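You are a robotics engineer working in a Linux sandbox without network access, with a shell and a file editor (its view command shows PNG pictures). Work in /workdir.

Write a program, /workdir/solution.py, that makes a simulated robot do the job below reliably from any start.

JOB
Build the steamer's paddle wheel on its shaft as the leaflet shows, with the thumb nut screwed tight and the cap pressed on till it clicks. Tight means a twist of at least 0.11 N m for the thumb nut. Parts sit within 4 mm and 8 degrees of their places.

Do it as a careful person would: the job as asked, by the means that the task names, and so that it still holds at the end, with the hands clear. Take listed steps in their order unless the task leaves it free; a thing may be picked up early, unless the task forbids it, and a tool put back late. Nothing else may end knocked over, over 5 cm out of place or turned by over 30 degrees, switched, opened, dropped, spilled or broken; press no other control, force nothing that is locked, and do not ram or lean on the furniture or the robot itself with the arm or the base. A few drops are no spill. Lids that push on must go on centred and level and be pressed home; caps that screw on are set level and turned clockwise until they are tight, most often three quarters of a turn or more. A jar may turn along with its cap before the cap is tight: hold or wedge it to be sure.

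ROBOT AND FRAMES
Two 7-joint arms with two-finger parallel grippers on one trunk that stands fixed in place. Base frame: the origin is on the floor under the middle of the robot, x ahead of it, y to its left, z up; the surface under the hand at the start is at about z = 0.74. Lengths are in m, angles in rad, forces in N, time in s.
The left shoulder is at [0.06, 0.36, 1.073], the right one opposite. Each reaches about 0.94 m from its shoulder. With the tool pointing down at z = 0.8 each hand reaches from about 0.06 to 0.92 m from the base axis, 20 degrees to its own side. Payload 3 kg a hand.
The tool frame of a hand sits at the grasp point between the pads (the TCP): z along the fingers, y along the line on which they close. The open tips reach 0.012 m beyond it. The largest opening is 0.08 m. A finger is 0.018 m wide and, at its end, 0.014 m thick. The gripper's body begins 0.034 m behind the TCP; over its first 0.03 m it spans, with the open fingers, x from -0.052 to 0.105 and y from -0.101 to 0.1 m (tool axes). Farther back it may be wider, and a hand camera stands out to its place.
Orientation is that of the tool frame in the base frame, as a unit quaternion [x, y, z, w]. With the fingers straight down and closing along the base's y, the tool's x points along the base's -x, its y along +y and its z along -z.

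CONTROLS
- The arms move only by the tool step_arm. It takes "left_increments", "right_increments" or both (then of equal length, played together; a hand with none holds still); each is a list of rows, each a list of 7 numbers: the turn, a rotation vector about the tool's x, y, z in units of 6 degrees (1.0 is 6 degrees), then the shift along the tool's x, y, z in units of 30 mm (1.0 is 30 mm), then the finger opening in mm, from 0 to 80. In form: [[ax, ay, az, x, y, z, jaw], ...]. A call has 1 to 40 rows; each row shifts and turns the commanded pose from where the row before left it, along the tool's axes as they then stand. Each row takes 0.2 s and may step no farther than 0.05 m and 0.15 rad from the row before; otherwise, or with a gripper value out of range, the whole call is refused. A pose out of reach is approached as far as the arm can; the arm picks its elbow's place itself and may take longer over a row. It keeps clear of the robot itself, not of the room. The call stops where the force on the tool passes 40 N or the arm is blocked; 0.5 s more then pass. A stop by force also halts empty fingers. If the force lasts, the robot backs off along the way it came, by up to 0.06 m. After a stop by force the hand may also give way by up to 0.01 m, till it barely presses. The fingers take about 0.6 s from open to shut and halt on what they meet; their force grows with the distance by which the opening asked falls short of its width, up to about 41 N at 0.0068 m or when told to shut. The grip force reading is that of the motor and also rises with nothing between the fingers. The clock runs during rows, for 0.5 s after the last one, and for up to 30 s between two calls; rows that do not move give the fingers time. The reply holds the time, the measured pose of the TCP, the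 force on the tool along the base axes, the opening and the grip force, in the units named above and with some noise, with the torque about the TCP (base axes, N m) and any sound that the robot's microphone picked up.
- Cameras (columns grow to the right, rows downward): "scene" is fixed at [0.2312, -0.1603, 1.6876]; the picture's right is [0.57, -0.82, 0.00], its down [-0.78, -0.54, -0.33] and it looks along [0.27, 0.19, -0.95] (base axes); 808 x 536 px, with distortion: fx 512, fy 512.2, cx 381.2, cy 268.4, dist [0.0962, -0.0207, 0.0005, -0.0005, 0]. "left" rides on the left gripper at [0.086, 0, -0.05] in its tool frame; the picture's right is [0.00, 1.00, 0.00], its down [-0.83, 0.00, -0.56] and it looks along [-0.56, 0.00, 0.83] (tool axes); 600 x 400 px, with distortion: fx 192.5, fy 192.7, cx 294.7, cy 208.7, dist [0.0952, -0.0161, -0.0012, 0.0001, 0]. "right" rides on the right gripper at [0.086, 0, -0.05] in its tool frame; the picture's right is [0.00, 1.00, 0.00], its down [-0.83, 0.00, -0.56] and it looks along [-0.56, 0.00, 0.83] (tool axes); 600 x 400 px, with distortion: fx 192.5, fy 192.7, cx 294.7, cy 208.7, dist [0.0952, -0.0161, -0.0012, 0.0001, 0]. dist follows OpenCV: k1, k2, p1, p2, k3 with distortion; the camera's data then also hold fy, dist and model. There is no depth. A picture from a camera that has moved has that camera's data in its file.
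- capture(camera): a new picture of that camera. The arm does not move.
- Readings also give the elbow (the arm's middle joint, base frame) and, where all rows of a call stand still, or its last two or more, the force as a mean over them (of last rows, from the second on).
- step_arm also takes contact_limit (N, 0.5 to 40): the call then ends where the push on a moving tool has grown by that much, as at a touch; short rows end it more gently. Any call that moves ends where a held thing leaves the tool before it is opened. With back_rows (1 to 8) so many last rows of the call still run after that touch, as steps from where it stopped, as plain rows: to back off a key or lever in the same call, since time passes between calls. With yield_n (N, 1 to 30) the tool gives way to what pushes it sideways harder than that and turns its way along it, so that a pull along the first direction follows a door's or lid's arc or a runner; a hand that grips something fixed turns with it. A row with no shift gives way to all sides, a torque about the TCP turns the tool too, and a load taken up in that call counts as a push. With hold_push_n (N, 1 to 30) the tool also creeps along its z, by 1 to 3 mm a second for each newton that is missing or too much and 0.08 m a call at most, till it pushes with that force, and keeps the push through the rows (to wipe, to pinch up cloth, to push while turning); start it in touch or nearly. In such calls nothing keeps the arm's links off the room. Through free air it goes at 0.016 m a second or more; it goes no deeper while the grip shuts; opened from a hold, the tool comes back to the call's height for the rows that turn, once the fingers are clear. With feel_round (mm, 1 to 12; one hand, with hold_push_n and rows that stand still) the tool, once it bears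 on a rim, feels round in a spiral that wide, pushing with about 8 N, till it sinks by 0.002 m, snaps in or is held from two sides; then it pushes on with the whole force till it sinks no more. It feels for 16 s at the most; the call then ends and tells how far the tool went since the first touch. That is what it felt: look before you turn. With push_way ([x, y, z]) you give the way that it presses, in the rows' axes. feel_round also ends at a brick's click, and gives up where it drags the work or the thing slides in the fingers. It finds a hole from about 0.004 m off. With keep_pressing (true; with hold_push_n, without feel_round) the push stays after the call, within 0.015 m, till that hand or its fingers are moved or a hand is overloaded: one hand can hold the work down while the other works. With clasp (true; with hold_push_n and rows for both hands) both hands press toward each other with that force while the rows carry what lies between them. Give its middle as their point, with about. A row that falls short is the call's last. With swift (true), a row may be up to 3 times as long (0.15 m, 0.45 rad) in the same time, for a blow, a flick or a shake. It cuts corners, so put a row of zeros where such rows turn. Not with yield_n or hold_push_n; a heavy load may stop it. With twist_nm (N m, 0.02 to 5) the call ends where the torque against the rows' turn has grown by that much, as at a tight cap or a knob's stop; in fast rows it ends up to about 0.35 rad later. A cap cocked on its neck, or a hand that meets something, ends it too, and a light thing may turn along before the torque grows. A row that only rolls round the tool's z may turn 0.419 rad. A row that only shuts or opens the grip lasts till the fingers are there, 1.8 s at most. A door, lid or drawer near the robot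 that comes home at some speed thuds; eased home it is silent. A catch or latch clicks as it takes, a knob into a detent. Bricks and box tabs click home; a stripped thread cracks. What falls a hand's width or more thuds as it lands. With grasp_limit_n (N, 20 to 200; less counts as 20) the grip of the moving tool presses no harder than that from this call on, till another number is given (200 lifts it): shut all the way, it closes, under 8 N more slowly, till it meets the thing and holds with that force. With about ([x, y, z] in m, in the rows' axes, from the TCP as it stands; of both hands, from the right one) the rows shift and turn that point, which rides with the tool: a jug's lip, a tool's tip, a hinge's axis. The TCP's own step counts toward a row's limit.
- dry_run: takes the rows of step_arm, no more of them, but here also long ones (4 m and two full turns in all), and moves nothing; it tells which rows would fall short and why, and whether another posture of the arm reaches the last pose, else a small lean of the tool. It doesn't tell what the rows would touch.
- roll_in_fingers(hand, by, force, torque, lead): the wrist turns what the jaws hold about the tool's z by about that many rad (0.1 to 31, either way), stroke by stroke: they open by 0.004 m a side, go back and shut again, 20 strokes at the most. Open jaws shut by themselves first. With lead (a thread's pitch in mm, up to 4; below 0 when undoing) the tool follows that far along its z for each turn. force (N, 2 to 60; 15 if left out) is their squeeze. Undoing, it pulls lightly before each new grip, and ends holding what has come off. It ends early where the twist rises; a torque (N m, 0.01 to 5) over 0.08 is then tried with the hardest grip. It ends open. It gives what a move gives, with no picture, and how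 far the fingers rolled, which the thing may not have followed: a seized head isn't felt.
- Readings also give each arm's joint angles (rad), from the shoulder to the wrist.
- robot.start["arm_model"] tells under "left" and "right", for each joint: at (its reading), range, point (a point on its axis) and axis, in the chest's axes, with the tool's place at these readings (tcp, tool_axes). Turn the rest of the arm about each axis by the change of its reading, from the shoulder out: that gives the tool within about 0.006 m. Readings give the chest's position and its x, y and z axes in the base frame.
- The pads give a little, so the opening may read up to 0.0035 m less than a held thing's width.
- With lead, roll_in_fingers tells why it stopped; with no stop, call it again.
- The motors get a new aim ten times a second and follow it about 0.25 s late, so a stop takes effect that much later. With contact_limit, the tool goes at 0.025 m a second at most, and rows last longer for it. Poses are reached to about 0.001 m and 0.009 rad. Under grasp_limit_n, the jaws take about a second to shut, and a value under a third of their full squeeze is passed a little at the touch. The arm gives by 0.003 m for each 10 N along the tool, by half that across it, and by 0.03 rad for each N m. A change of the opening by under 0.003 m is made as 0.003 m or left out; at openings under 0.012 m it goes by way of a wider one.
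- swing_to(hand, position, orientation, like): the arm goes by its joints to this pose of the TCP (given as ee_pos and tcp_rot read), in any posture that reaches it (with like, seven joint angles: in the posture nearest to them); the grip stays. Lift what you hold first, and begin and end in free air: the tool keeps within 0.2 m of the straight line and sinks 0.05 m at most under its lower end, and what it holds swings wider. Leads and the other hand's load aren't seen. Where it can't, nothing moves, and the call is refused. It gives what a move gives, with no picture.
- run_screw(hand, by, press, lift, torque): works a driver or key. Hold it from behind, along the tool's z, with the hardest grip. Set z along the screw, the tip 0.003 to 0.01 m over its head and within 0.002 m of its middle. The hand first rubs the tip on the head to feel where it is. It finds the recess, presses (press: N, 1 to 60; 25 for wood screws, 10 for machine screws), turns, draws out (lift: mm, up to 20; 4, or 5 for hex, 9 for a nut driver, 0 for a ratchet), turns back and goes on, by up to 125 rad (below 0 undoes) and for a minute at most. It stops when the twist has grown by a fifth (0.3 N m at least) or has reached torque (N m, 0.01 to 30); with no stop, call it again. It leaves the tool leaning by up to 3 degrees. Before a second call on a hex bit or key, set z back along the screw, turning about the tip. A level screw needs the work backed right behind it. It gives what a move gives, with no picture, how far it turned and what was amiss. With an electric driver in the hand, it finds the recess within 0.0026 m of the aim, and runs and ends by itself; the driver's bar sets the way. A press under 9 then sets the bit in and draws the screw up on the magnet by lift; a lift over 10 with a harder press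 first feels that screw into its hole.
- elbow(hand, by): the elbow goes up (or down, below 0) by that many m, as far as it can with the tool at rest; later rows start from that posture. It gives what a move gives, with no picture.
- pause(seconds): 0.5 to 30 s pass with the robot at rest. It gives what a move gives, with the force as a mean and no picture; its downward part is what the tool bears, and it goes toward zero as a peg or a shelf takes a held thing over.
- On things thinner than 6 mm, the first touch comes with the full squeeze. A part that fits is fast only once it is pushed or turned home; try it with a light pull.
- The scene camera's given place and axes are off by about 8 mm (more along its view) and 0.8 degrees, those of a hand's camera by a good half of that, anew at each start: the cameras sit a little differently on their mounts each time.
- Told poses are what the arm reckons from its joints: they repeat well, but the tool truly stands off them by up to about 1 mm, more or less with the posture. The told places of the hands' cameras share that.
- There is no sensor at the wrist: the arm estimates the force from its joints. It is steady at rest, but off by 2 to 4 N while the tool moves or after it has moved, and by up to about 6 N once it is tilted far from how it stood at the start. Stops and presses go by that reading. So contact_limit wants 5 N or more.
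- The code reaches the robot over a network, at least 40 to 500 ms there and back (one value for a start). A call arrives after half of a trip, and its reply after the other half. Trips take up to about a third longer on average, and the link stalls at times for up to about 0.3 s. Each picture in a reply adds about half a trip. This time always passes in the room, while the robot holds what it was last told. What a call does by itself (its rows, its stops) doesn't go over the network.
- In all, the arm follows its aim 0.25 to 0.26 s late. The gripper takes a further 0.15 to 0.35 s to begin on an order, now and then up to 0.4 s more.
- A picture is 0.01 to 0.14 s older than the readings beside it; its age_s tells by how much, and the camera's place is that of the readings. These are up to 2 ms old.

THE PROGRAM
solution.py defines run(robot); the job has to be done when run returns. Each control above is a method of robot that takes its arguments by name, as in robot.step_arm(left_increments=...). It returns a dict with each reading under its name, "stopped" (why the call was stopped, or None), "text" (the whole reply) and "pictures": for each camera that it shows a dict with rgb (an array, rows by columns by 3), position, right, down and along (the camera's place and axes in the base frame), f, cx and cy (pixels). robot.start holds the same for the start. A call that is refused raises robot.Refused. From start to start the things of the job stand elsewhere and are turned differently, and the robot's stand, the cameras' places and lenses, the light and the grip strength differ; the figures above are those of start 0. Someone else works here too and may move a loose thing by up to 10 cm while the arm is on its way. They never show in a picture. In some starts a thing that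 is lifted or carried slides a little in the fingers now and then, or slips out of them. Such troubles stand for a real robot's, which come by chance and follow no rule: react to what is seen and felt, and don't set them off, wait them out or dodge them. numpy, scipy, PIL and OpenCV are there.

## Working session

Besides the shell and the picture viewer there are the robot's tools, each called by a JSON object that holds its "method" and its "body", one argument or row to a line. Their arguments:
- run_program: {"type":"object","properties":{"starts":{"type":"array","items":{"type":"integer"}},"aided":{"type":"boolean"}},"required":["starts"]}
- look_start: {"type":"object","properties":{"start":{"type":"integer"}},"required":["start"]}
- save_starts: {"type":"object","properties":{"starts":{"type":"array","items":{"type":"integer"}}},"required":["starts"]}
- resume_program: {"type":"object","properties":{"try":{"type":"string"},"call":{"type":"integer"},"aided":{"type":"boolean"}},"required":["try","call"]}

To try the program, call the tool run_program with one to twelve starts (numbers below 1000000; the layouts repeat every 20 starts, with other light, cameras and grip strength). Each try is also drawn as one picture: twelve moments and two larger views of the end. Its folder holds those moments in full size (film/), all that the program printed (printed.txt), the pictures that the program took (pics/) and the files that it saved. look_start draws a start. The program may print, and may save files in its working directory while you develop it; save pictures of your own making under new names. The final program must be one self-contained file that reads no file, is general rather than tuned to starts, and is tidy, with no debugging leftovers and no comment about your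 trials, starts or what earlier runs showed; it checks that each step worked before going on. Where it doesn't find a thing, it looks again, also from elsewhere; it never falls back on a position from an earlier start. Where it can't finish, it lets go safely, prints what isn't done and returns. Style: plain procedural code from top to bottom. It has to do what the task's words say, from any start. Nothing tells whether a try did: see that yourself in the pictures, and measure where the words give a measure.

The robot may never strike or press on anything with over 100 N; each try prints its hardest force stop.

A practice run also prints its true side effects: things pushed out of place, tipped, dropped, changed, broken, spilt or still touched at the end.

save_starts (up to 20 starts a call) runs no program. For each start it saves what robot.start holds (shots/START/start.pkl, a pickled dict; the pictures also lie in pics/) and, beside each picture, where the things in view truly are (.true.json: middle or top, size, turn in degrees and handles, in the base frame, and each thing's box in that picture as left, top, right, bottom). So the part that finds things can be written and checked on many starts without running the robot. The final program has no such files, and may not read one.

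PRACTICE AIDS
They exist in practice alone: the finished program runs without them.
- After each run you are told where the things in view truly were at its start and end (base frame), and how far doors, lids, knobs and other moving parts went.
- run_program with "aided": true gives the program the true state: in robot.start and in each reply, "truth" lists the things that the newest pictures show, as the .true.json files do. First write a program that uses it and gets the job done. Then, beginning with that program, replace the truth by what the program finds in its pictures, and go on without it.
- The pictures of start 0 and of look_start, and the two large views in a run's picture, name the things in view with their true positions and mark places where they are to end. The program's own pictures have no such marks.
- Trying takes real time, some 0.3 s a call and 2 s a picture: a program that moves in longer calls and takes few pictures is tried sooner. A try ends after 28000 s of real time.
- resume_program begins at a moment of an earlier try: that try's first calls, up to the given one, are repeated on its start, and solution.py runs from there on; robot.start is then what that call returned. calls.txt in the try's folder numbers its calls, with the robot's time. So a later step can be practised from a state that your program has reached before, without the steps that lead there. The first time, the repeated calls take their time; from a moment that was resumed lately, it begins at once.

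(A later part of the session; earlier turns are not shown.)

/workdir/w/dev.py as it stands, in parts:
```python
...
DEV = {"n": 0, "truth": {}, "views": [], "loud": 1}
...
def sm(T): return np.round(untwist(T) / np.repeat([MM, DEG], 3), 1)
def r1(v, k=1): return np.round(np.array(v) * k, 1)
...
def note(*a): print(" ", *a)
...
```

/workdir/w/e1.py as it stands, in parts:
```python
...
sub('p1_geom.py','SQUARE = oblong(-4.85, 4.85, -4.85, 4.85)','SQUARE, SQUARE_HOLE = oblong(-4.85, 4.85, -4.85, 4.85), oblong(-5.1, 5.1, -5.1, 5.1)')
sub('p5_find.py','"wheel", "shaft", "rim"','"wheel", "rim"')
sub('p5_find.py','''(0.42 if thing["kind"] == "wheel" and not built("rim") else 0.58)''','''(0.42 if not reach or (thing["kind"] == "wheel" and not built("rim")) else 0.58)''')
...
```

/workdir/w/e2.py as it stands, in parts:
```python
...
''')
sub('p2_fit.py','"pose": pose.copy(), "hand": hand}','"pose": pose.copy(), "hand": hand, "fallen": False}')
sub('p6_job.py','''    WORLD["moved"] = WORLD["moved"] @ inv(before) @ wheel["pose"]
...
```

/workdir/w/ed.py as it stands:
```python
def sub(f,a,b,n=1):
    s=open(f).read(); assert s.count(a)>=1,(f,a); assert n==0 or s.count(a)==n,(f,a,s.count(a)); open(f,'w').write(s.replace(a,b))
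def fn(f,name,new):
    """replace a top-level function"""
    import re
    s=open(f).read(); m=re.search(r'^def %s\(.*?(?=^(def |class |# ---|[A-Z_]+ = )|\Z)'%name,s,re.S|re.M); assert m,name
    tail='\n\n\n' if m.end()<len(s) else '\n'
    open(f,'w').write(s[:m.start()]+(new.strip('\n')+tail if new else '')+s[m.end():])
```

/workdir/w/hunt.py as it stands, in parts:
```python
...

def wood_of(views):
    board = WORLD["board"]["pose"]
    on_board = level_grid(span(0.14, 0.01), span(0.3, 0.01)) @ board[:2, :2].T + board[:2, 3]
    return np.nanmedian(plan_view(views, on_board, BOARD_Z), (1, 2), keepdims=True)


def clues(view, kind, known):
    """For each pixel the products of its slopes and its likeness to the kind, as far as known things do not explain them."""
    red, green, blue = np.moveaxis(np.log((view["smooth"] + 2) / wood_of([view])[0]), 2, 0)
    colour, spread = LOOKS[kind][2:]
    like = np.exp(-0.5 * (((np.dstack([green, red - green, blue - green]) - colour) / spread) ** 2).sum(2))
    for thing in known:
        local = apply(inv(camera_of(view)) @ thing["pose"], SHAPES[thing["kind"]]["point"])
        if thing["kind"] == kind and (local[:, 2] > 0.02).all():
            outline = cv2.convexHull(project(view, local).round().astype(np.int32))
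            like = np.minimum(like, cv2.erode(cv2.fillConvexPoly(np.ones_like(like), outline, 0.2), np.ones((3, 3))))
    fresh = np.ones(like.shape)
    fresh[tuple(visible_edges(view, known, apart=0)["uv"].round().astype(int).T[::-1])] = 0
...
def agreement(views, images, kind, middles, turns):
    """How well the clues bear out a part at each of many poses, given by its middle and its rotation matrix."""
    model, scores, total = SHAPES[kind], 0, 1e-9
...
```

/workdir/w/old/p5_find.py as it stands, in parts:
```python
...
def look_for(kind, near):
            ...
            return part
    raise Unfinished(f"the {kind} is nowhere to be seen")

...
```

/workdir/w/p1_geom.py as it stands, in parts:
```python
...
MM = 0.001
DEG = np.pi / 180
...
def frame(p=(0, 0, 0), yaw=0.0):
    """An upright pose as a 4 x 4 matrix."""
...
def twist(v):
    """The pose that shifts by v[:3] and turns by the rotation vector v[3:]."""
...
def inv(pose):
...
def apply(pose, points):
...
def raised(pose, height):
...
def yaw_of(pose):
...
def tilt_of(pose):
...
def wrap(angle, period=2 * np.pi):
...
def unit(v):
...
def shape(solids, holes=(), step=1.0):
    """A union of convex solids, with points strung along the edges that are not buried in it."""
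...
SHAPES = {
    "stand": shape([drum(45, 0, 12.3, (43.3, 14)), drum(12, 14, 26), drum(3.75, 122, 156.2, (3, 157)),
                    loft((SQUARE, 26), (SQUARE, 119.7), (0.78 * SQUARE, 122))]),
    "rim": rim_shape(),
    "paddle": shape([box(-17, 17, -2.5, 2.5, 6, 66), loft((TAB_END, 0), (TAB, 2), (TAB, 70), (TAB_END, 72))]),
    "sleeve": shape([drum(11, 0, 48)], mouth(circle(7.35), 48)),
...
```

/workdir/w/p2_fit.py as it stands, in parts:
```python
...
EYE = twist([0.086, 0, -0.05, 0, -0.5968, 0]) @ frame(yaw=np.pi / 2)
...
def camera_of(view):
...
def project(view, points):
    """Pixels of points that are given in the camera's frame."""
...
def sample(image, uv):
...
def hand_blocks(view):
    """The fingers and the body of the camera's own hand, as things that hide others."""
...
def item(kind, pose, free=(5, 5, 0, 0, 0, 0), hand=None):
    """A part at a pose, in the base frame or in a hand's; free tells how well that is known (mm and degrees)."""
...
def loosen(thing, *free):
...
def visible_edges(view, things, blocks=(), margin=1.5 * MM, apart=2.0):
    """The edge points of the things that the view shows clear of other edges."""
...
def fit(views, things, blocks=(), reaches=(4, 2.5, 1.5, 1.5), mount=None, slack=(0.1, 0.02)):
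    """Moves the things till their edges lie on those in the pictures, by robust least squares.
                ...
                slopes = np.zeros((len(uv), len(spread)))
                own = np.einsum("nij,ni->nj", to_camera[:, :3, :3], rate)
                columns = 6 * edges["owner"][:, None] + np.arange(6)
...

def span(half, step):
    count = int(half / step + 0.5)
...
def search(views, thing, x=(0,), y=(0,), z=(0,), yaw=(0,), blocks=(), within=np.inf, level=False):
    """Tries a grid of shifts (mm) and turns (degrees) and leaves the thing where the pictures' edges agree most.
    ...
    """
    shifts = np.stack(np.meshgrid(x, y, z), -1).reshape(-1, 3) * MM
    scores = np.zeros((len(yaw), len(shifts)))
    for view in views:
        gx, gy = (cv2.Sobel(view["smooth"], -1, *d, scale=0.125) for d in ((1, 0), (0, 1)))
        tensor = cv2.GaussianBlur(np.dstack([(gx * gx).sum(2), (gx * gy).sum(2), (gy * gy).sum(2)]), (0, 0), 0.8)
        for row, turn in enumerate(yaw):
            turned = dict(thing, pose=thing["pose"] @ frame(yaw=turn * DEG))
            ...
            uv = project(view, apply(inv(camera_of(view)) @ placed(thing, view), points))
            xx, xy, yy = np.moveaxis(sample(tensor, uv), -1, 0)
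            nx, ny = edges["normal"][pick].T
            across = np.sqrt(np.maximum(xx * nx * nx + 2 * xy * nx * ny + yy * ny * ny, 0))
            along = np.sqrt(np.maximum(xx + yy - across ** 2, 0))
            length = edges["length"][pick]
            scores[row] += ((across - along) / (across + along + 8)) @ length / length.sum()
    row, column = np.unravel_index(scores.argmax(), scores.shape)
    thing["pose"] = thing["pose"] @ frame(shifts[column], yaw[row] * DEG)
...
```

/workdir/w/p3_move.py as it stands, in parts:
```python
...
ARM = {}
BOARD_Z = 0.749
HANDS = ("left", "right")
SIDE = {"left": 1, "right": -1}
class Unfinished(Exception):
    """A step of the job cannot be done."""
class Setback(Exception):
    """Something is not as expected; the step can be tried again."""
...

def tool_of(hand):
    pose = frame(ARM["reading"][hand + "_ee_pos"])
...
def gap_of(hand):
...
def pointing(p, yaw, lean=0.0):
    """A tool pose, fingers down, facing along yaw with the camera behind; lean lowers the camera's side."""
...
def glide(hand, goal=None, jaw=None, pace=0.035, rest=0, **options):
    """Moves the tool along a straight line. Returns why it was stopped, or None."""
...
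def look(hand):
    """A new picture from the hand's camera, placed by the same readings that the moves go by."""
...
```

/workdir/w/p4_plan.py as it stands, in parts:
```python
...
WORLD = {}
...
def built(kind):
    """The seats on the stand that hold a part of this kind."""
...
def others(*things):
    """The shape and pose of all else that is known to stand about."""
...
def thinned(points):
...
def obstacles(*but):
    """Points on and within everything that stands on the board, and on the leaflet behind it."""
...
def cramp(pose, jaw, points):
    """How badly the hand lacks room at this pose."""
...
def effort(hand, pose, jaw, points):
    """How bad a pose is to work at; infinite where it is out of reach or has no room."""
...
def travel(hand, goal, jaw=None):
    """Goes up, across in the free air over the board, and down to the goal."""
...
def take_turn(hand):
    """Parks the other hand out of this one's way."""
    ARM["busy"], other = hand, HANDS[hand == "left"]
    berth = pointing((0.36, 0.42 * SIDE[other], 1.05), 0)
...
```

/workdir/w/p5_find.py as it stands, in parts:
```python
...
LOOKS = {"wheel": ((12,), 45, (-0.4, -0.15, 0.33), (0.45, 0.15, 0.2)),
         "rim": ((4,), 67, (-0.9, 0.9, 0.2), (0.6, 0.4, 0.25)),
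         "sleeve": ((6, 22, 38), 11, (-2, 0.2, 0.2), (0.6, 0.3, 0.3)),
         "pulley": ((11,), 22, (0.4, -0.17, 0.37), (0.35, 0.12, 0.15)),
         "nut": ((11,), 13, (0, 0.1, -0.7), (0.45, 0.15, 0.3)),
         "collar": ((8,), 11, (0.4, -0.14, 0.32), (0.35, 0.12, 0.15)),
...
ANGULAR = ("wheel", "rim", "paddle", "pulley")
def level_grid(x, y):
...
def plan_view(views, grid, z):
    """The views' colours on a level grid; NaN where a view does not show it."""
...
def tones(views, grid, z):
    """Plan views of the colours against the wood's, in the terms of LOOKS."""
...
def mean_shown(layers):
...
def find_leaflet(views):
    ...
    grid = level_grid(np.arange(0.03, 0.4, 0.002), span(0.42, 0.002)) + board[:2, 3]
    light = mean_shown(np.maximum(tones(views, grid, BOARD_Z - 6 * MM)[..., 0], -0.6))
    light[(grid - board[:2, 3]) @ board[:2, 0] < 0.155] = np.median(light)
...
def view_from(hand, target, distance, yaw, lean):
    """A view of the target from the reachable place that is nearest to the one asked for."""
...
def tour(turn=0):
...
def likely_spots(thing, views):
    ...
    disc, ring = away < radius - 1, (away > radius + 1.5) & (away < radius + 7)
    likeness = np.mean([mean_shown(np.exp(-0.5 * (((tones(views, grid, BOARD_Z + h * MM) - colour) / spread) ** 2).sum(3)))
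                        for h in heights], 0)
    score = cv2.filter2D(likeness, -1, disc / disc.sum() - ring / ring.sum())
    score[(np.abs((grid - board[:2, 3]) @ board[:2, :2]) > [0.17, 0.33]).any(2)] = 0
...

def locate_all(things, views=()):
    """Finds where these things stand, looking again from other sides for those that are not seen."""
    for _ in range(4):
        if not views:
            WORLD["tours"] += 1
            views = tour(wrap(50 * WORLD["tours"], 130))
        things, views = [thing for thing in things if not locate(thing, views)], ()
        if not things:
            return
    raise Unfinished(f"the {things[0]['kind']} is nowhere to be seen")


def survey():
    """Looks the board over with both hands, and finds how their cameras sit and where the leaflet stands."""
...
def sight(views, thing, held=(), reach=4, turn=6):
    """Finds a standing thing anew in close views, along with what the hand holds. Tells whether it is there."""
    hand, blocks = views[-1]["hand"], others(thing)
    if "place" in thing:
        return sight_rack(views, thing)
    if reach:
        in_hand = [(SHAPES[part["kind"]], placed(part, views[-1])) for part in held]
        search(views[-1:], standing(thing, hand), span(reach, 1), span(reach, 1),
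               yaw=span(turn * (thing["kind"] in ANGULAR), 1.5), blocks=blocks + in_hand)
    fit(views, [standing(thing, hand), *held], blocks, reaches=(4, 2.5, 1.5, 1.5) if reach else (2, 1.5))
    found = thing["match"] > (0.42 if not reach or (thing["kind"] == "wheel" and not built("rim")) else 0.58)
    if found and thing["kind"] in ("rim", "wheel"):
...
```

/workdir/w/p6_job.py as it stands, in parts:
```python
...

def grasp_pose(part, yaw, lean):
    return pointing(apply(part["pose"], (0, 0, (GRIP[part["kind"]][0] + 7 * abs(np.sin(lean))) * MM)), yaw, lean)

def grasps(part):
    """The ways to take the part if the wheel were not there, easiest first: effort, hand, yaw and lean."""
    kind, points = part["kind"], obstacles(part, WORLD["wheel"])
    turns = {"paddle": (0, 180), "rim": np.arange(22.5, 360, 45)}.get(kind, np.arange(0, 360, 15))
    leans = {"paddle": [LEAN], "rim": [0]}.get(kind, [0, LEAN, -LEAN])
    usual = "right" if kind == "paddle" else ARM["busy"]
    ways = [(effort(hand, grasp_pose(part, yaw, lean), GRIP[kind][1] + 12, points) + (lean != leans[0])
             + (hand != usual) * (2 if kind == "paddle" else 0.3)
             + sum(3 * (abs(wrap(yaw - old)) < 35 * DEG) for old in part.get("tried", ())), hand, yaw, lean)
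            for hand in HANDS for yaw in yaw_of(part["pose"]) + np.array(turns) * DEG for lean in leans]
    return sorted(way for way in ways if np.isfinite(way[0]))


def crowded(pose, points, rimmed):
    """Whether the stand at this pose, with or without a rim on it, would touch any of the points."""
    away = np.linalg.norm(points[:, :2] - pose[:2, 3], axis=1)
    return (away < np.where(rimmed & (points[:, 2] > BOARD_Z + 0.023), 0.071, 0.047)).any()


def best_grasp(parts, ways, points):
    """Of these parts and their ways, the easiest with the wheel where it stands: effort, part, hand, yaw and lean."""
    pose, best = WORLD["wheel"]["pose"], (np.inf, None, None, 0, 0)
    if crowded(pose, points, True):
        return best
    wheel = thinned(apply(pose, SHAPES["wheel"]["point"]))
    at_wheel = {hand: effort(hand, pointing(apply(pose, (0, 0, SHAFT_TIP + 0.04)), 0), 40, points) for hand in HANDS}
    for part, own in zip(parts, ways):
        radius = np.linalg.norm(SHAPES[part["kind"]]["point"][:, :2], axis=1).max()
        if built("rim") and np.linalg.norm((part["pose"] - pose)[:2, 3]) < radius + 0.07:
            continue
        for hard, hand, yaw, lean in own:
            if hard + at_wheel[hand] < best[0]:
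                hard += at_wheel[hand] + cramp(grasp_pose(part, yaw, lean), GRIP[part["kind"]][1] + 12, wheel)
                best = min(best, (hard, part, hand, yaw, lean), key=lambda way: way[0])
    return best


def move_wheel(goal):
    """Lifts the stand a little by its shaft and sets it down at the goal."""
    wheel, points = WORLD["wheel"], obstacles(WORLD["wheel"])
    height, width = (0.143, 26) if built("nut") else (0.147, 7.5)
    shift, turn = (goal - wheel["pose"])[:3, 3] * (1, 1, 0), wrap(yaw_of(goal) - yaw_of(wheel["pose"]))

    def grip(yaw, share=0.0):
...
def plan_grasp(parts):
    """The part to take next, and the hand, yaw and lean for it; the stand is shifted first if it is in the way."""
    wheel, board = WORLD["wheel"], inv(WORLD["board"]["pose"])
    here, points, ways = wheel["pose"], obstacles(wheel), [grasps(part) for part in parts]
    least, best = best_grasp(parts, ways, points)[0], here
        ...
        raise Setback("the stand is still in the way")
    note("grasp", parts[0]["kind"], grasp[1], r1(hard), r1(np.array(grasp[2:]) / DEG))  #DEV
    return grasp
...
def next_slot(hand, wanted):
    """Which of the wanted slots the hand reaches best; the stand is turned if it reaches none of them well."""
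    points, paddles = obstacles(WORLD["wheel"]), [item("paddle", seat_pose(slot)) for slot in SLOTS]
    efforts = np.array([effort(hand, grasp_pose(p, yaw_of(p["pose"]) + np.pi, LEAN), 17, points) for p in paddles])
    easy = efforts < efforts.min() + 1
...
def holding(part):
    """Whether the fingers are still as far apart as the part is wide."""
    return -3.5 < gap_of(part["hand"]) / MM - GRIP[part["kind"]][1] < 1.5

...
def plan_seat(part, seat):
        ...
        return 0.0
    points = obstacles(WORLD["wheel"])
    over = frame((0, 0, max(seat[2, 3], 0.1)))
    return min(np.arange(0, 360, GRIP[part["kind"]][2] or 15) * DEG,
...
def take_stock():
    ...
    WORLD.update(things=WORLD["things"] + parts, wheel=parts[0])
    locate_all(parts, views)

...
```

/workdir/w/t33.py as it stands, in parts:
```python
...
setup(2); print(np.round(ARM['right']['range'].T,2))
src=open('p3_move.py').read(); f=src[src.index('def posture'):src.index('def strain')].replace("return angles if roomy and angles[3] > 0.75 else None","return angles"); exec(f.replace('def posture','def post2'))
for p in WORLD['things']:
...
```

```bash
cd /workdir/w; git mv p6_job.py p7_job.py 2>/dev/null || mv p6_job.py p7_job.py
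cat > p6_lost.py <<'EOF'


# ---------------------------------------------------------------- finding a part that has fallen

RANDOM = np.random.default_rng(0)
TWO_ENDED = ("paddle", "sleeve", "pulley", "collar")
# For each round of the random search: how many poses are kept, how far they are varied (mm), and the blur (pixels).
ROUNDS = 2 * [(500, 6, 3)] + 2 * [(250, 5, 2.5)] + 2 * [(120, 4, 2)] + 2 * [(60, 3, 1.5)] + 2 * [(30, 2, 1), (12, 1, 0.8)]


def middle_of(kind):
    return np.array([0, 0, SHAPES[kind]["point"][:, 2].max() / 2])


def flipped(kind):
    """The pose that turns a part end for end."""
    return twist([*(2 * middle_of(kind)), np.pi, 0, 0])


def cloud(thing):
    return apply(thing["pose"], SHAPES[thing["kind"]]["point"])


def clues(view, kind, known):
    """For each pixel the products of its slopes and its likeness to the kind, unless known things explain them."""
    like = likeness(tone(view["smooth"] + 2, wood_of([view])[0]), *LOOKS[kind][2:])
    for thing in known:
        local = apply(inv(camera_of(view)), cloud(thing))
        if thing["kind"] == kind and (local[:, 2] > 0.02).all():
            outline = cv2.convexHull(project(view, local).round().astype(np.int32))
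            like = np.minimum(like, cv2.erode(cv2.fillConvexPoly(np.ones_like(like), outline, 0.2), np.ones((3, 3))))
    fresh = np.ones(like.shape)
    fresh[tuple(visible_edges(view, known, apart=0)["uv"].round().astype(int).T[::-1])] = 0
    return np.dstack([slope_products(view) * cv2.erode(fresh, np.ones((3, 3)))[..., None], like]).astype(np.float32)


def clues_at(view, image, local):
    """The clues at points in the camera's frame, and their worth: more from near, none beyond the picture."""
    uv = (project(view, local) + 0.5).astype(int)
    inside = np.clip(uv, 0, np.array(image.shape[1::-1]) - 1)
    return image[inside[:, 1], inside[:, 0]].T, (uv == inside).all(1) / np.linalg.norm(local, axis=1) ** 3


def agreement(views, images, kind, middles, turns):
    """How well the clues bear out a part at each of many poses, given by its middle and its rotation matrix."""
    model, scores, total = SHAPES[kind], 0, 500
    count = int(60 / (1 - 0.9 * model["smooth"].mean()))
    some = np.searchsorted(np.cumsum(model["span"]), (np.arange(count) + 0.5) / count * model["span"].sum())
    point, along, n1, n2 = (model[key][some] for key in ("point", "along", "n1", "n2"))
    point = point - middle_of(kind)
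    for view, image in zip(views, images):
        back = inv(camera_of(view))
        axes, origins = back[:3, :3] @ turns, apply(back, middles)
        eye = -np.einsum("nij,ni->nj", axes, origins)
        face1, face2 = (eye @ n.T > (point * n).sum(1) for n in (n1, n2))
        pose, edge = np.nonzero(np.where(model["smooth"][some], face1 != face2, face1 | face2))
        local = (point @ axes.transpose(0, 2, 1))[pose, edge] + origins[pose]
        run = (along @ axes.transpose(0, 2, 1))[pose, edge]
        dx, dy = unit(run[:, :2] * local[:, 2:] - local[:, :2] * run[:, 2:]).T
        (xx, xy, yy, like), worth = clues_at(view, image, local)
        value = 0.15 * like + edge_score(xx, xy, yy, -dy, dx) * (0.5 + like)
        worth *= np.linalg.norm(np.cross(unit(local), run), axis=1) * np.where(face1 != face2, 1, 0.5)[pose, edge]
        scores = scores + np.bincount(pose, value * worth, len(turns))
        total = total + np.bincount(pose, worth, len(turns))
    return scores / total


def hunt(kind, views, spots):
    """The likeliest pose of a part that may lie in any way with its middle at one of the spots.

    Random poses are tried, mostly where the views show its colour; the best are varied again and again, and fitted.
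    """
    known = [thing for thing in WORLD["things"] if not thing["hand"]] + [item("board", WORLD["board"]["pose"])]
    sharp = [clues(view, kind, known) for view in views]
    points = SHAPES[kind]["point"] - middle_of(kind)
    size, odds, total, region = np.linalg.norm(points, axis=1).max(), 0, 1e-9, cKDTree(spots)
    for view, image in zip(views, sharp):
        edgy = cv2.blur(image[..., 3], (3, 3)) * np.minimum(np.sqrt(image[..., 0] + image[..., 2]) / 8, 1)
        edgy = cv2.GaussianBlur(edgy, (0, 0), 1 + size / 0.005)
        value, worth = clues_at(view, edgy, apply(inv(camera_of(view)), spots))
        odds, total = odds + np.log(value + 0.02) * worth, total + worth
    odds = np.exp(4 * odds / total) * (total > 1) + 1e-12
    middles = spots[RANDOM.choice(len(spots), 50000, p=odds / odds.sum()), None]
    turns = Rotation.random(len(middles), RANDOM).as_matrix()[:, None]
    for count, step, blur in ROUNDS:
        images = [cv2.GaussianBlur(image, (0, 0), blur) for image in sharp]
        middles[..., 2] = np.maximum(middles[..., 2], BOARD_Z - 3 * MM - (turns[..., 2, :] @ points[::23].T).min(2))
        scores = agreement(views, images, kind, middles.reshape(-1, 3), turns.reshape(-1, 3, 3)).reshape(len(turns), -1)
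        scores[region.query(middles)[0] > 0.008] = -1
        best = np.argsort(-scores.max(1))[:count]
        best = best, scores.argmax(1)[best]
        change = RANDOM.normal(size=(count, 8000 // count, 6)) * RANDOM.random((count, 8000 // count, 1)) * step * MM
        change[:, 0] = 0
        turned = Rotation.from_rotvec(change[..., 3:].reshape(-1, 3) * 2 / size).as_matrix().reshape(count, -1, 3, 3)
        middles, turns = middles[best][:, None] + change[..., :3], turned @ turns[best][:, None]
    parts = []
    for middle, turn in zip(middles[:, 0], turns[:, 0]):
        pose = frame(middle - turn @ middle_of(kind))
        pose[:3, :3] = turn
        parts += [item(kind, way, (3, 3, 3, 10, 10, 10)) for way in [pose] + [pose @ flipped(kind)] * (len(parts) < 4)]
    for part in parts:
        fit([dict(view) for view in views], [part], others(), reaches=(4, 2.5, 1.5), slack=(0.4, 0.04))
        part["middle"] = apply(part["pose"], middle_of(kind))
        part["score"] = agreement(views, images, kind, part["middle"][None], part["pose"][None, :3, :3])[0]
    return max(parts, key=lambda part: part["score"] * part["match"])


def lattice(x, y, z):
    return np.stack(np.meshgrid(x, y, z), -1).reshape(-1, 3)


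def everywhere():
    """Spots on the board, round it and all over the wheel."""
    low = lattice(np.arange(-0.16, 0.2, 0.004), span(0.38, 0.004), np.arange(-0.002, 0.05, 0.004))
    high = lattice(span(0.072, 0.004), span(0.072, 0.004), np.arange(0.05, 0.15, 0.004))
    return np.vstack([apply(WORLD["board"]["pose"], low), apply(WORLD["wheel"]["pose"], high)])


def track_down(thing, views):
    """Finds a part anew, however it lies: each guess from the views is tried in close views from three sides."""
    kind = thing["kind"]
    guesses = [np.r_[spot, BOARD_Z + 0.01] for _, spot in likely_spots(thing, views)] if kind != "paddle" else []
    for _ in range(7):
        guess = guesses.pop(0) if guesses else hunt(kind, views, everywhere())["middle"]
        hand = HANDS[int(guess[1] < 0)]
        take_turn(hand)
        close = [view_from(hand, guess, 0.15 + middle_of(kind)[2], yaw * DEG, -15 * DEG) for yaw in (-110, 0, 110)]
        part = hunt(kind, close, guess + lattice(*[span(0.02, 0.004)] * 3))
        note("hunted", kind, r1(guess, 1000), r1(part["middle"], 1000), r1(tilt_of(part["pose"]) / DEG), r1([part["score"], part["match"]], 100), near_truth(part)); keep_hunt(kind, guess, close)  #DEV
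        if part["match"] > 0.68 and part["score"] > 0.3:
            break
        views = views + close
    else:
        raise Unfinished(f"the {kind} is nowhere to be seen")
    pose = part["pose"] @ (flipped(kind) if kind in TWO_ENDED and part["pose"][2, 2] < 0 else np.eye(4))
    if kind not in ("rim", "paddle"):
        pose = pose @ frame(yaw=np.arctan2(pose[2, 1], pose[2, 0]))
    thing.pop("place", None)
    thing.update(pose=pose, fallen=kind == "paddle" or tilt_of(pose) > 12 * DEG or abs(pose[2, 3] - BOARD_Z) > 3.5 * MM)
    if not thing["fallen"]:
        thing["pose"] = frame(pose[:3, 3], yaw_of(pose))
        thing["fallen"] = not settle(thing, close)
    WORLD["things"].append(thing)


def unmoved(thing, views):
    """Whether the views still show the thing where it was."""
    trial = loosen(dict(thing), 0.7, 0.7, 0.7, 0, 0, 0.5)
    fit(views, [trial], others(thing), reaches=(2, 1.5), slack=(0.5, 0.05))
    return trial["match"] > 0.6
EOF
python3 - <<'EOF'
from ed import *
f='p2_fit.py'
sub(f,'''def span(half, step):''','''def slope_products(view):
    gx, gy = (cv2.Sobel(view["smooth"], -1, *d, scale=0.125) for d in ((1, 0), (0, 1)))
    return np.dstack([(gx * gx).sum(2), (gx * gy).sum(2), (gy * gy).sum(2)])


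def edge_score(xx, xy, yy, nx, ny):
    """From -1 to 1, how well these products of slopes fit an edge with this normal."""
    across = np.sqrt(np.maximum(xx * nx * nx + 2 * xy * nx * ny + yy * ny * ny, 0))
    along = np.sqrt(np.maximum(xx + yy - across ** 2, 0))
    return (across - along) / (across + along + 8)


def lattice(x, y, z):
    return np.stack(np.meshgrid(x, y, z), -1).reshape(-1, 3)


def span(half, step):''')
sub(f,'np.stack(np.meshgrid(x, y, z), -1).reshape(-1, 3) * MM','lattice(x, y, z) * MM')
sub(f,'''        gx, gy = (cv2.Sobel(view["smooth"], -1, *d, scale=0.125) for d in ((1, 0), (0, 1)))
        tensor = cv2.GaussianBlur(np.dstack([(gx * gx).sum(2), (gx * gy).sum(2), (gy * gy).sum(2)]), (0, 0), 0.8)
''','''        products = cv2.GaussianBlur(slope_products(view), (0, 0), 0.8)
''')
sub(f,'''            xx, xy, yy = np.moveaxis(sample(tensor, uv), -1, 0)
            nx, ny = edges["normal"][pick].T
            across = np.sqrt(np.maximum(xx * nx * nx + 2 * xy * nx * ny + yy * ny * ny, 0))
            along = np.sqrt(np.maximum(xx + yy - across ** 2, 0))
            length = edges["length"][pick]
            scores[row] += ((across - along) / (across + along + 8)) @ length / length.sum()
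''','''            each = edge_score(*np.moveaxis(sample(products, uv), -1, 0), *edges["normal"][pick].T)
            scores[row] += np.average(each, 1, edges["length"][pick])
''')
fn('p6_lost.py','lattice','')
sub('p6_lost.py','2 * [(30, 2, 1), (12, 1, 0.8)]','2 * [(30, 2, 1)]\nROUNDS += [(12, 1, 0.8)]')
f='p5_find.py'
sub(f,'''         "pulley": ((11,)''','''         "paddle": ((), 0, (-0.7, 0.42, -0.3), (0.9, 0.2, 0.25)),
         "pulley": ((11,)''')
fn(f,'tones','''
def wood_of(views):
    """The board's colour in each view."""
    board = WORLD["board"]["pose"]
    on_board = level_grid(span(0.14, 0.01), span(0.3, 0.01)) @ board[:2, :2].T + board[:2, 3]
    return np.nanmedian(plan_view(views, on_board, BOARD_Z), (1, 2), keepdims=True)


def tone(colours, wood):
    """Colours against the wood's, in the terms of LOOKS."""
    red, green, blue = np.moveaxis(np.log(colours / wood), -1, 0)
    return np.stack([green, red - green, blue - green], -1)


def likeness(tones, colour, spread):
    return np.exp(-0.5 * (((tones - colour) / spread) ** 2).sum(-1))
''')
sub(f,'''    light = mean_shown(np.maximum(tones(views, grid, BOARD_Z - 6 * MM)[..., 0], -0.6))''','''    light = mean_shown(np.maximum(tone(plan_view(views, grid, BOARD_Z - 6 * MM), wood_of(views))[..., 0], -0.6))''')
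sub(f,'''    likeness = np.mean([mean_shown(np.exp(-0.5 * (((tones(views, grid, BOARD_Z + h * MM) - colour) / spread) ** 2).sum(3)))
                        for h in heights], 0)
    score = cv2.filter2D(likeness, -1,''','''    plans = [tone(plan_view(views, grid, BOARD_Z + height * MM), wood_of(views)) for height in heights]
    like = np.mean([mean_shown(likeness(plan, colour, spread)) for plan in plans], 0)
    score = cv2.filter2D(like, -1,''')
fn(f,'locate','''
def settle(thing, views, blocks):
    """Finds the exact place and turn of a thing that stands near its pose. Tells whether the views bear it out."""
    kind, hand = thing["kind"], views[-1]["hand"]
    spoked = kind == "rim" or (kind == "wheel" and built("rim"))
    search(views, standing(thing, hand), span(5, 1), span(5, 1), yaw=span(21, 3) if spoked else (0,), blocks=blocks)
    fit(views, [standing(thing, hand)], blocks, reaches=(3, 2))
    if kind == "rim" or (kind in ANGULAR and not spoked):
        search(views, thing, yaw=(0, 45) if spoked else np.arange(0, 90, 7.5), blocks=blocks, within=7.5)
    fit(views, [standing(thing, hand)], blocks, reaches=(2, 1.5))
    standing(thing, hand)
    return thing["match"] > 0.55


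def locate(thing, views):
    """Puts the thing where the views show its like standing. Tells whether they show one."""
    best = 0
    for like, spot in likely_spots(thing, views):
        part = item(thing["kind"], frame((*spot, BOARD_Z), yaw_of(thing["pose"])))
        if settle(part, views, others(thing)) and like * part["match"] > best:
            best, thing["pose"] = like * part["match"], part["pose"]
    return best > 0
''')
fn(f,'locate_all','''
def locate_all(things, views=()):
    """Finds where these things stand, looking again from other sides for any that are not seen. Returns the views."""
    for _ in range(4):
        if not views:
            WORLD["tours"] += 1
            views = tour(wrap(50 * WORLD["tours"], 130))
        things = [thing for thing in things if not locate(thing, views)]
        if not things:
            return views
        views = ()
    raise Unfinished(f"the {things[0]['kind']} is nowhere to be seen")
''')
sub(f,'''        return sight_rack(views, thing)
''','''        return sight_rack(views, thing)
    if thing["fallen"]:
        other = other_hand(hand)
        blocks += hand_blocks({"tool": tool_of(other), "gap": gap_of(other)})
        fit(views, [loosen(thing, 1.5, 1.5, 1.5, 2, 2, 2)], blocks, slack=(0.3, 0.03))
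        return thing["match"] > 0.45
''')
sub(f,'Finds a standing thing anew in close views','Finds a thing anew in close views')
sub('p6_lost.py','''    if not thing["fallen"]:
        thing["pose"] = frame(pose[:3, 3], yaw_of(pose))
        thing["fallen"] = not settle(thing, close)
''','''    upright = item(kind, frame(pose[:3, 3], yaw_of(pose)))
    if not thing["fallen"] and settle(upright, close, others()):
        thing["pose"] = upright["pose"]
''')
sub('p6_lost.py','''    thing.pop("place", None)
    thing.update(pose=pose, fallen=kind == "paddle" or tilt_of(pose) > 12 * DEG or abs(pose[2, 3] - BOARD_Z) > 3.5 * MM)
    upright = item(kind, frame(pose[:3, 3], yaw_of(pose)))
    if not thing["fallen"] and settle(upright, close, others()):
        thing["pose"] = upright["pose"]
''','''    upright = item(kind, frame(pose[:3, 3], yaw_of(pose)))
    stands = (kind != "paddle" and tilt_of(pose) < 12 * DEG and abs(pose[2, 3] - BOARD_Z) < 3.5 * MM
              and settle(upright, close, others()))
    thing.pop("place", None)
    thing.update(pose=upright["pose"] if stands else pose, fallen=not stands)
''')
f='p3_move.py'
sub(f,'''def tool_of(hand):''','''def other_hand(hand):
    return HANDS[hand == "left"]


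def tool_of(hand):''')
sub('p4_plan.py','hand, HANDS[hand == "left"]','hand, other_hand(hand)')

f='p7_job.py'
fn(f,'grasp_pose','''
def top_hold(kind, yaw, lean):
    """The tool's pose, in a part's own frame, for the usual grip on its top."""
    return pointing((0, 0, (GRIP[kind][0] + 7 * abs(np.sin(lean))) * MM), yaw, lean)


def top_holds(kind):
    turns = {"paddle": (0, 180), "rim": np.arange(22.5, 360, 45)}.get(kind, np.arange(0, 360, 15))
    leans = {"paddle": [LEAN], "rim": [0]}.get(kind, [0, LEAN, -LEAN])
    return [{"pose": top_hold(kind, turn * DEG, lean), "width": GRIP[kind][1], "aside": False, "cost": lean != leans[0]}
            for turn in turns for lean in leans]


def side_holds(kind):
    """Grips for a part that lies over, with the fingertips just short of its axis; the nearer its top the better."""
    top = 2 * middle_of(kind)[2]
    point, leans = (0, 0, top - min(0.014, 0.3 * top)), np.arange(-110 if kind == "paddle" else -180, 21, 10)
    return [{"pose": pointing(point, turn * DEG, lean * DEG) @ frame((0, 0, -0.0135)), "aside": True,
             "width": 34 if kind == "paddle" and turn % 180 else GRIP[kind][1],
             "cost": 4 + (kind != "paddle") * max(0, -45 - lean) / 4}
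            for turn in range(0, 360, 90 if kind == "paddle" else 180) for lean in leans]


def both_ends(kind, holds):
    return holds + [dict(hold, pose=flipped(kind) @ hold["pose"]) for hold in holds if kind in TWO_ENDED]
''')
fn(f,'grasps','''
def grasps(part):
    """The ways to take the part if the wheel were not there, easiest first: effort, hand and hold."""
    kind, points, ways = part["kind"], obstacles(part, WORLD["wheel"]), []
    holds = top_holds(kind)
    if part["fallen"]:
        holds = both_ends(kind, holds + (side_holds(kind) if kind != "rim" else []))
    for hold in holds:
        pose = part["pose"] @ hold["pose"]
        cost = hold["cost"] + 3 * sum(pose[:3, 0] @ old > 0.8 for old in part.get("tried", ()))
        if part["fallen"]:
            cost += 20 * (1 + pose[2, 2]) + cramp(pose, hold["width"], points)
        for hand in HANDS if pose[2, 2] < -0.7 else ():
            unusual = 2 * (hand != ("left" if hold["aside"] else "right")) if kind == "paddle" else 0.3 * (hand != ARM["busy"])
            ways.append((cost + unusual + effort(hand, pose, hold["width"] + 12, points), hand, hold))
    return sorted((way for way in ways if np.isfinite(way[0])), key=lambda way: way[0])
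''')
fn(f,'best_grasp','''
def best_grasp(parts, ways, points):
    """Of these parts and their ways, the easiest with the wheel where it stands: effort, part, hand and hold."""
    pose, best = WORLD["wheel"]["pose"], (np.inf, None, None, None)
    if crowded(pose, points, True):
        return best
    wheel = thinned(cloud(WORLD["wheel"]))
    at_wheel = {hand: effort(hand, pointing(apply(pose, (0, 0, SHAFT_TIP + 0.04)), 0), 40, points) for hand in HANDS}
    for part, own in zip(parts, ways):
        local = apply(inv(pose), cloud(part))
        if built("rim") and ((np.linalg.norm(local[:, :2], axis=1) < 0.07) & (local[:, 2] < 0.022)).any():
            continue
        for hard, hand, hold in own:
            if hard + at_wheel[hand] < best[0]:
                hard += at_wheel[hand] + cramp(part["pose"] @ hold["pose"], hold["width"] + 12, wheel)
                best = min(best, (hard, part, hand, hold), key=lambda way: way[0])
    return best


def riders():
    """The fallen parts that lie on the wheel or lean on it."""
    return [thing for thing in loose_things()
            if thing["fallen"] and crowded(WORLD["wheel"]["pose"], cloud(thing), bool(built("rim")))]
''')
sub(f,'''"""The part to take next, and the hand, yaw and lean for it; the stand is shifted first if it is in the way."""
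    wheel, board = WORLD["wheel"], inv(WORLD["board"]["pose"])
    here, points, ways = wheel["pose"], obstacles(wheel), [grasps(part) for part in parts]''','''"""The part to take next, and the hand and the hold for it; the stand is shifted first if it is in the way."""
    wheel, board = WORLD["wheel"], inv(WORLD["board"]["pose"])
    here, points, ways = wheel["pose"], obstacles(wheel, *riders()), [grasps(part) for part in parts]''')
sub(f,'''r1(hard), r1(np.array(grasp[2:]) / DEG))  #DEV''','''r1(hard), grasp[2]["aside"], grasp[2]["width"], sm(grasp[0]["pose"] @ grasp[2]["pose"] @ twist([0, 0, 0, 0, np.pi, 0])))  #DEV''')
sub(f,'''    points, paddles = obstacles(WORLD["wheel"]), [item("paddle", seat_pose(slot)) for slot in SLOTS]
    efforts = np.array([effort(hand, grasp_pose(p, yaw_of(p["pose"]) + np.pi, LEAN), 17, points) for p in paddles])''','''    points = obstacles(WORLD["wheel"])
    efforts = np.array([effort(hand, seat_pose(slot) @ top_hold("paddle", np.pi, LEAN), 17, points) for slot in SLOTS])''')
sub(f,'''- GRIP[part["kind"]][1] < 1.5''','''- part["hold"]["width"] < 1.5''')
fn(f,'pick','''
def take(part, hand, hold):
    """Steers the open fingers round the part by pictures and shuts them. Returns its pose in the hand."""
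    kind, axis = part["kind"], hold["pose"][2, :3]
    back = -np.sign(axis[2]) * axis if abs(axis[2]) > 0.9 else np.array([0, 0, -1.0])

    def short(distance):
        return part["pose"] @ hold["pose"] @ frame(distance * back)

    travel(hand, short(0.05), jaw=hold["width"] + 12)
    views = [look(hand)]
    if not sight(views, part):
        raise Setback(f"the {kind} is not where it was")
    planned = part["pose"]
    met = glide(hand, short(0.018), contact_limit=8) or glide(hand, short(0), pace=0.005, contact_limit=8)
    if not met and hold["aside"] and glide(hand, short(-0.008), pace=0.001, contact_limit=5):
        glide(hand, ARM[hand]["aim"] @ frame(0.7 * MM * back))
    if met or not sight(views + [look(hand)], part, reach=0):
        glide(hand, ARM[hand]["aim"] @ frame(0.05 * back), pace=0.015)
        raise Setback(f"the fingers did not come round the {kind}")
    glide(hand, jaw=0)
    if kind == "paddle":
        tips = apply(hold["pose"], (0, 0, 0.005))
        part["pose"] = frame(apply(part["pose"], tips) - apply(planned, tips)) @ planned
    grip = inv(tool_of(hand)) @ part["pose"]
    held_at = apply(inv(grip), (0, 0, 0.0135 * hold["aside"]))[2]
    grip[1, 3] -= apply(grip, (0, 0, held_at))[1]
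    return grip @ flipped(kind) if kind in TWO_ENDED and hold["pose"][2, 3] < middle_of(kind)[2] and hold["flipped"] else grip


def pick(part, hand, hold):
    """Lifts the part from where it is."""
    part.setdefault("tried", []).append((part["pose"] @ hold["pose"])[:3, 0])
    take_turn(hand)
    grip = take(part, hand, hold)
    part.update(pose=grip, grip=grip, hand=hand, hold=hold)
    ARM[hand]["load"] = part
    if holding(part):
        glide(hand, raised(ARM[hand]["aim"], 0.012), pace=0.006)
    if not holding(part):
        raise Setback(f"the {part['kind']} is not in the fingers")


def hand_over(part):
    """Passes a paddle that is held from its side to the other hand, which takes its free end in the usual way."""
    giver, taker, points = part["hand"], other_hand(part["hand"]), obstacles()
    given = inv(part["pose"])
    hold = max(both_ends("paddle", top_holds("paddle")),
               key=lambda hold: np.linalg.norm(apply(hold["pose"], EYE[:3, 3]) - apply(given, (0, 0, -0.07))))
    waiting = hold["pose"] @ frame((0, 0, -0.12))

    def cost(pose):
        if max((pose @ given)[2, 2], (pose @ waiting)[2, 2]) > 0.2 or (pose @ (waiting - given))[1, 3] * SIDE[taker] < 0.07:
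            return np.inf
        return effort(giver, pose @ given, 40, points) + sum(
            effort(taker, pose @ way, 40, points) for way in (hold["pose"], waiting))

    meeting = min((twist([0.5, 0, 1.05, *turn]) for turn in Rotation.random(1500, RANDOM).as_rotvec()), key=cost)
    note("meet", r1(cost(meeting)), r1((meeting @ given)[:3, 2], 10), r1((meeting @ waiting)[:3, 2], 10))  #DEV
    if np.isinf(cost(meeting)):
        raise Setback("the hands cannot meet")
    travel(giver, meeting @ given)
    if not holding(part):
        raise Setback("the paddle has left the fingers")
    offered = dict(part, pose=tool_of(giver) @ part["pose"], hand=None)
    travel(taker, offered["pose"] @ waiting)
    grip = take(offered, taker, hold)
    if not holding({"hand": taker, "hold": hold}):
        raise Setback("the other hand did not get the paddle")
    glide(giver, jaw=part["hold"]["width"] + 14)
    part.update(pose=grip, grip=grip, hand=taker, hold=hold)
    ARM[giver]["load"], ARM[taker]["load"] = None, part
    glide(giver, ARM[giver]["aim"] @ frame((0, 0, -0.08)), pace=0.02)
''')
EOF
```

```text
(no output)
```

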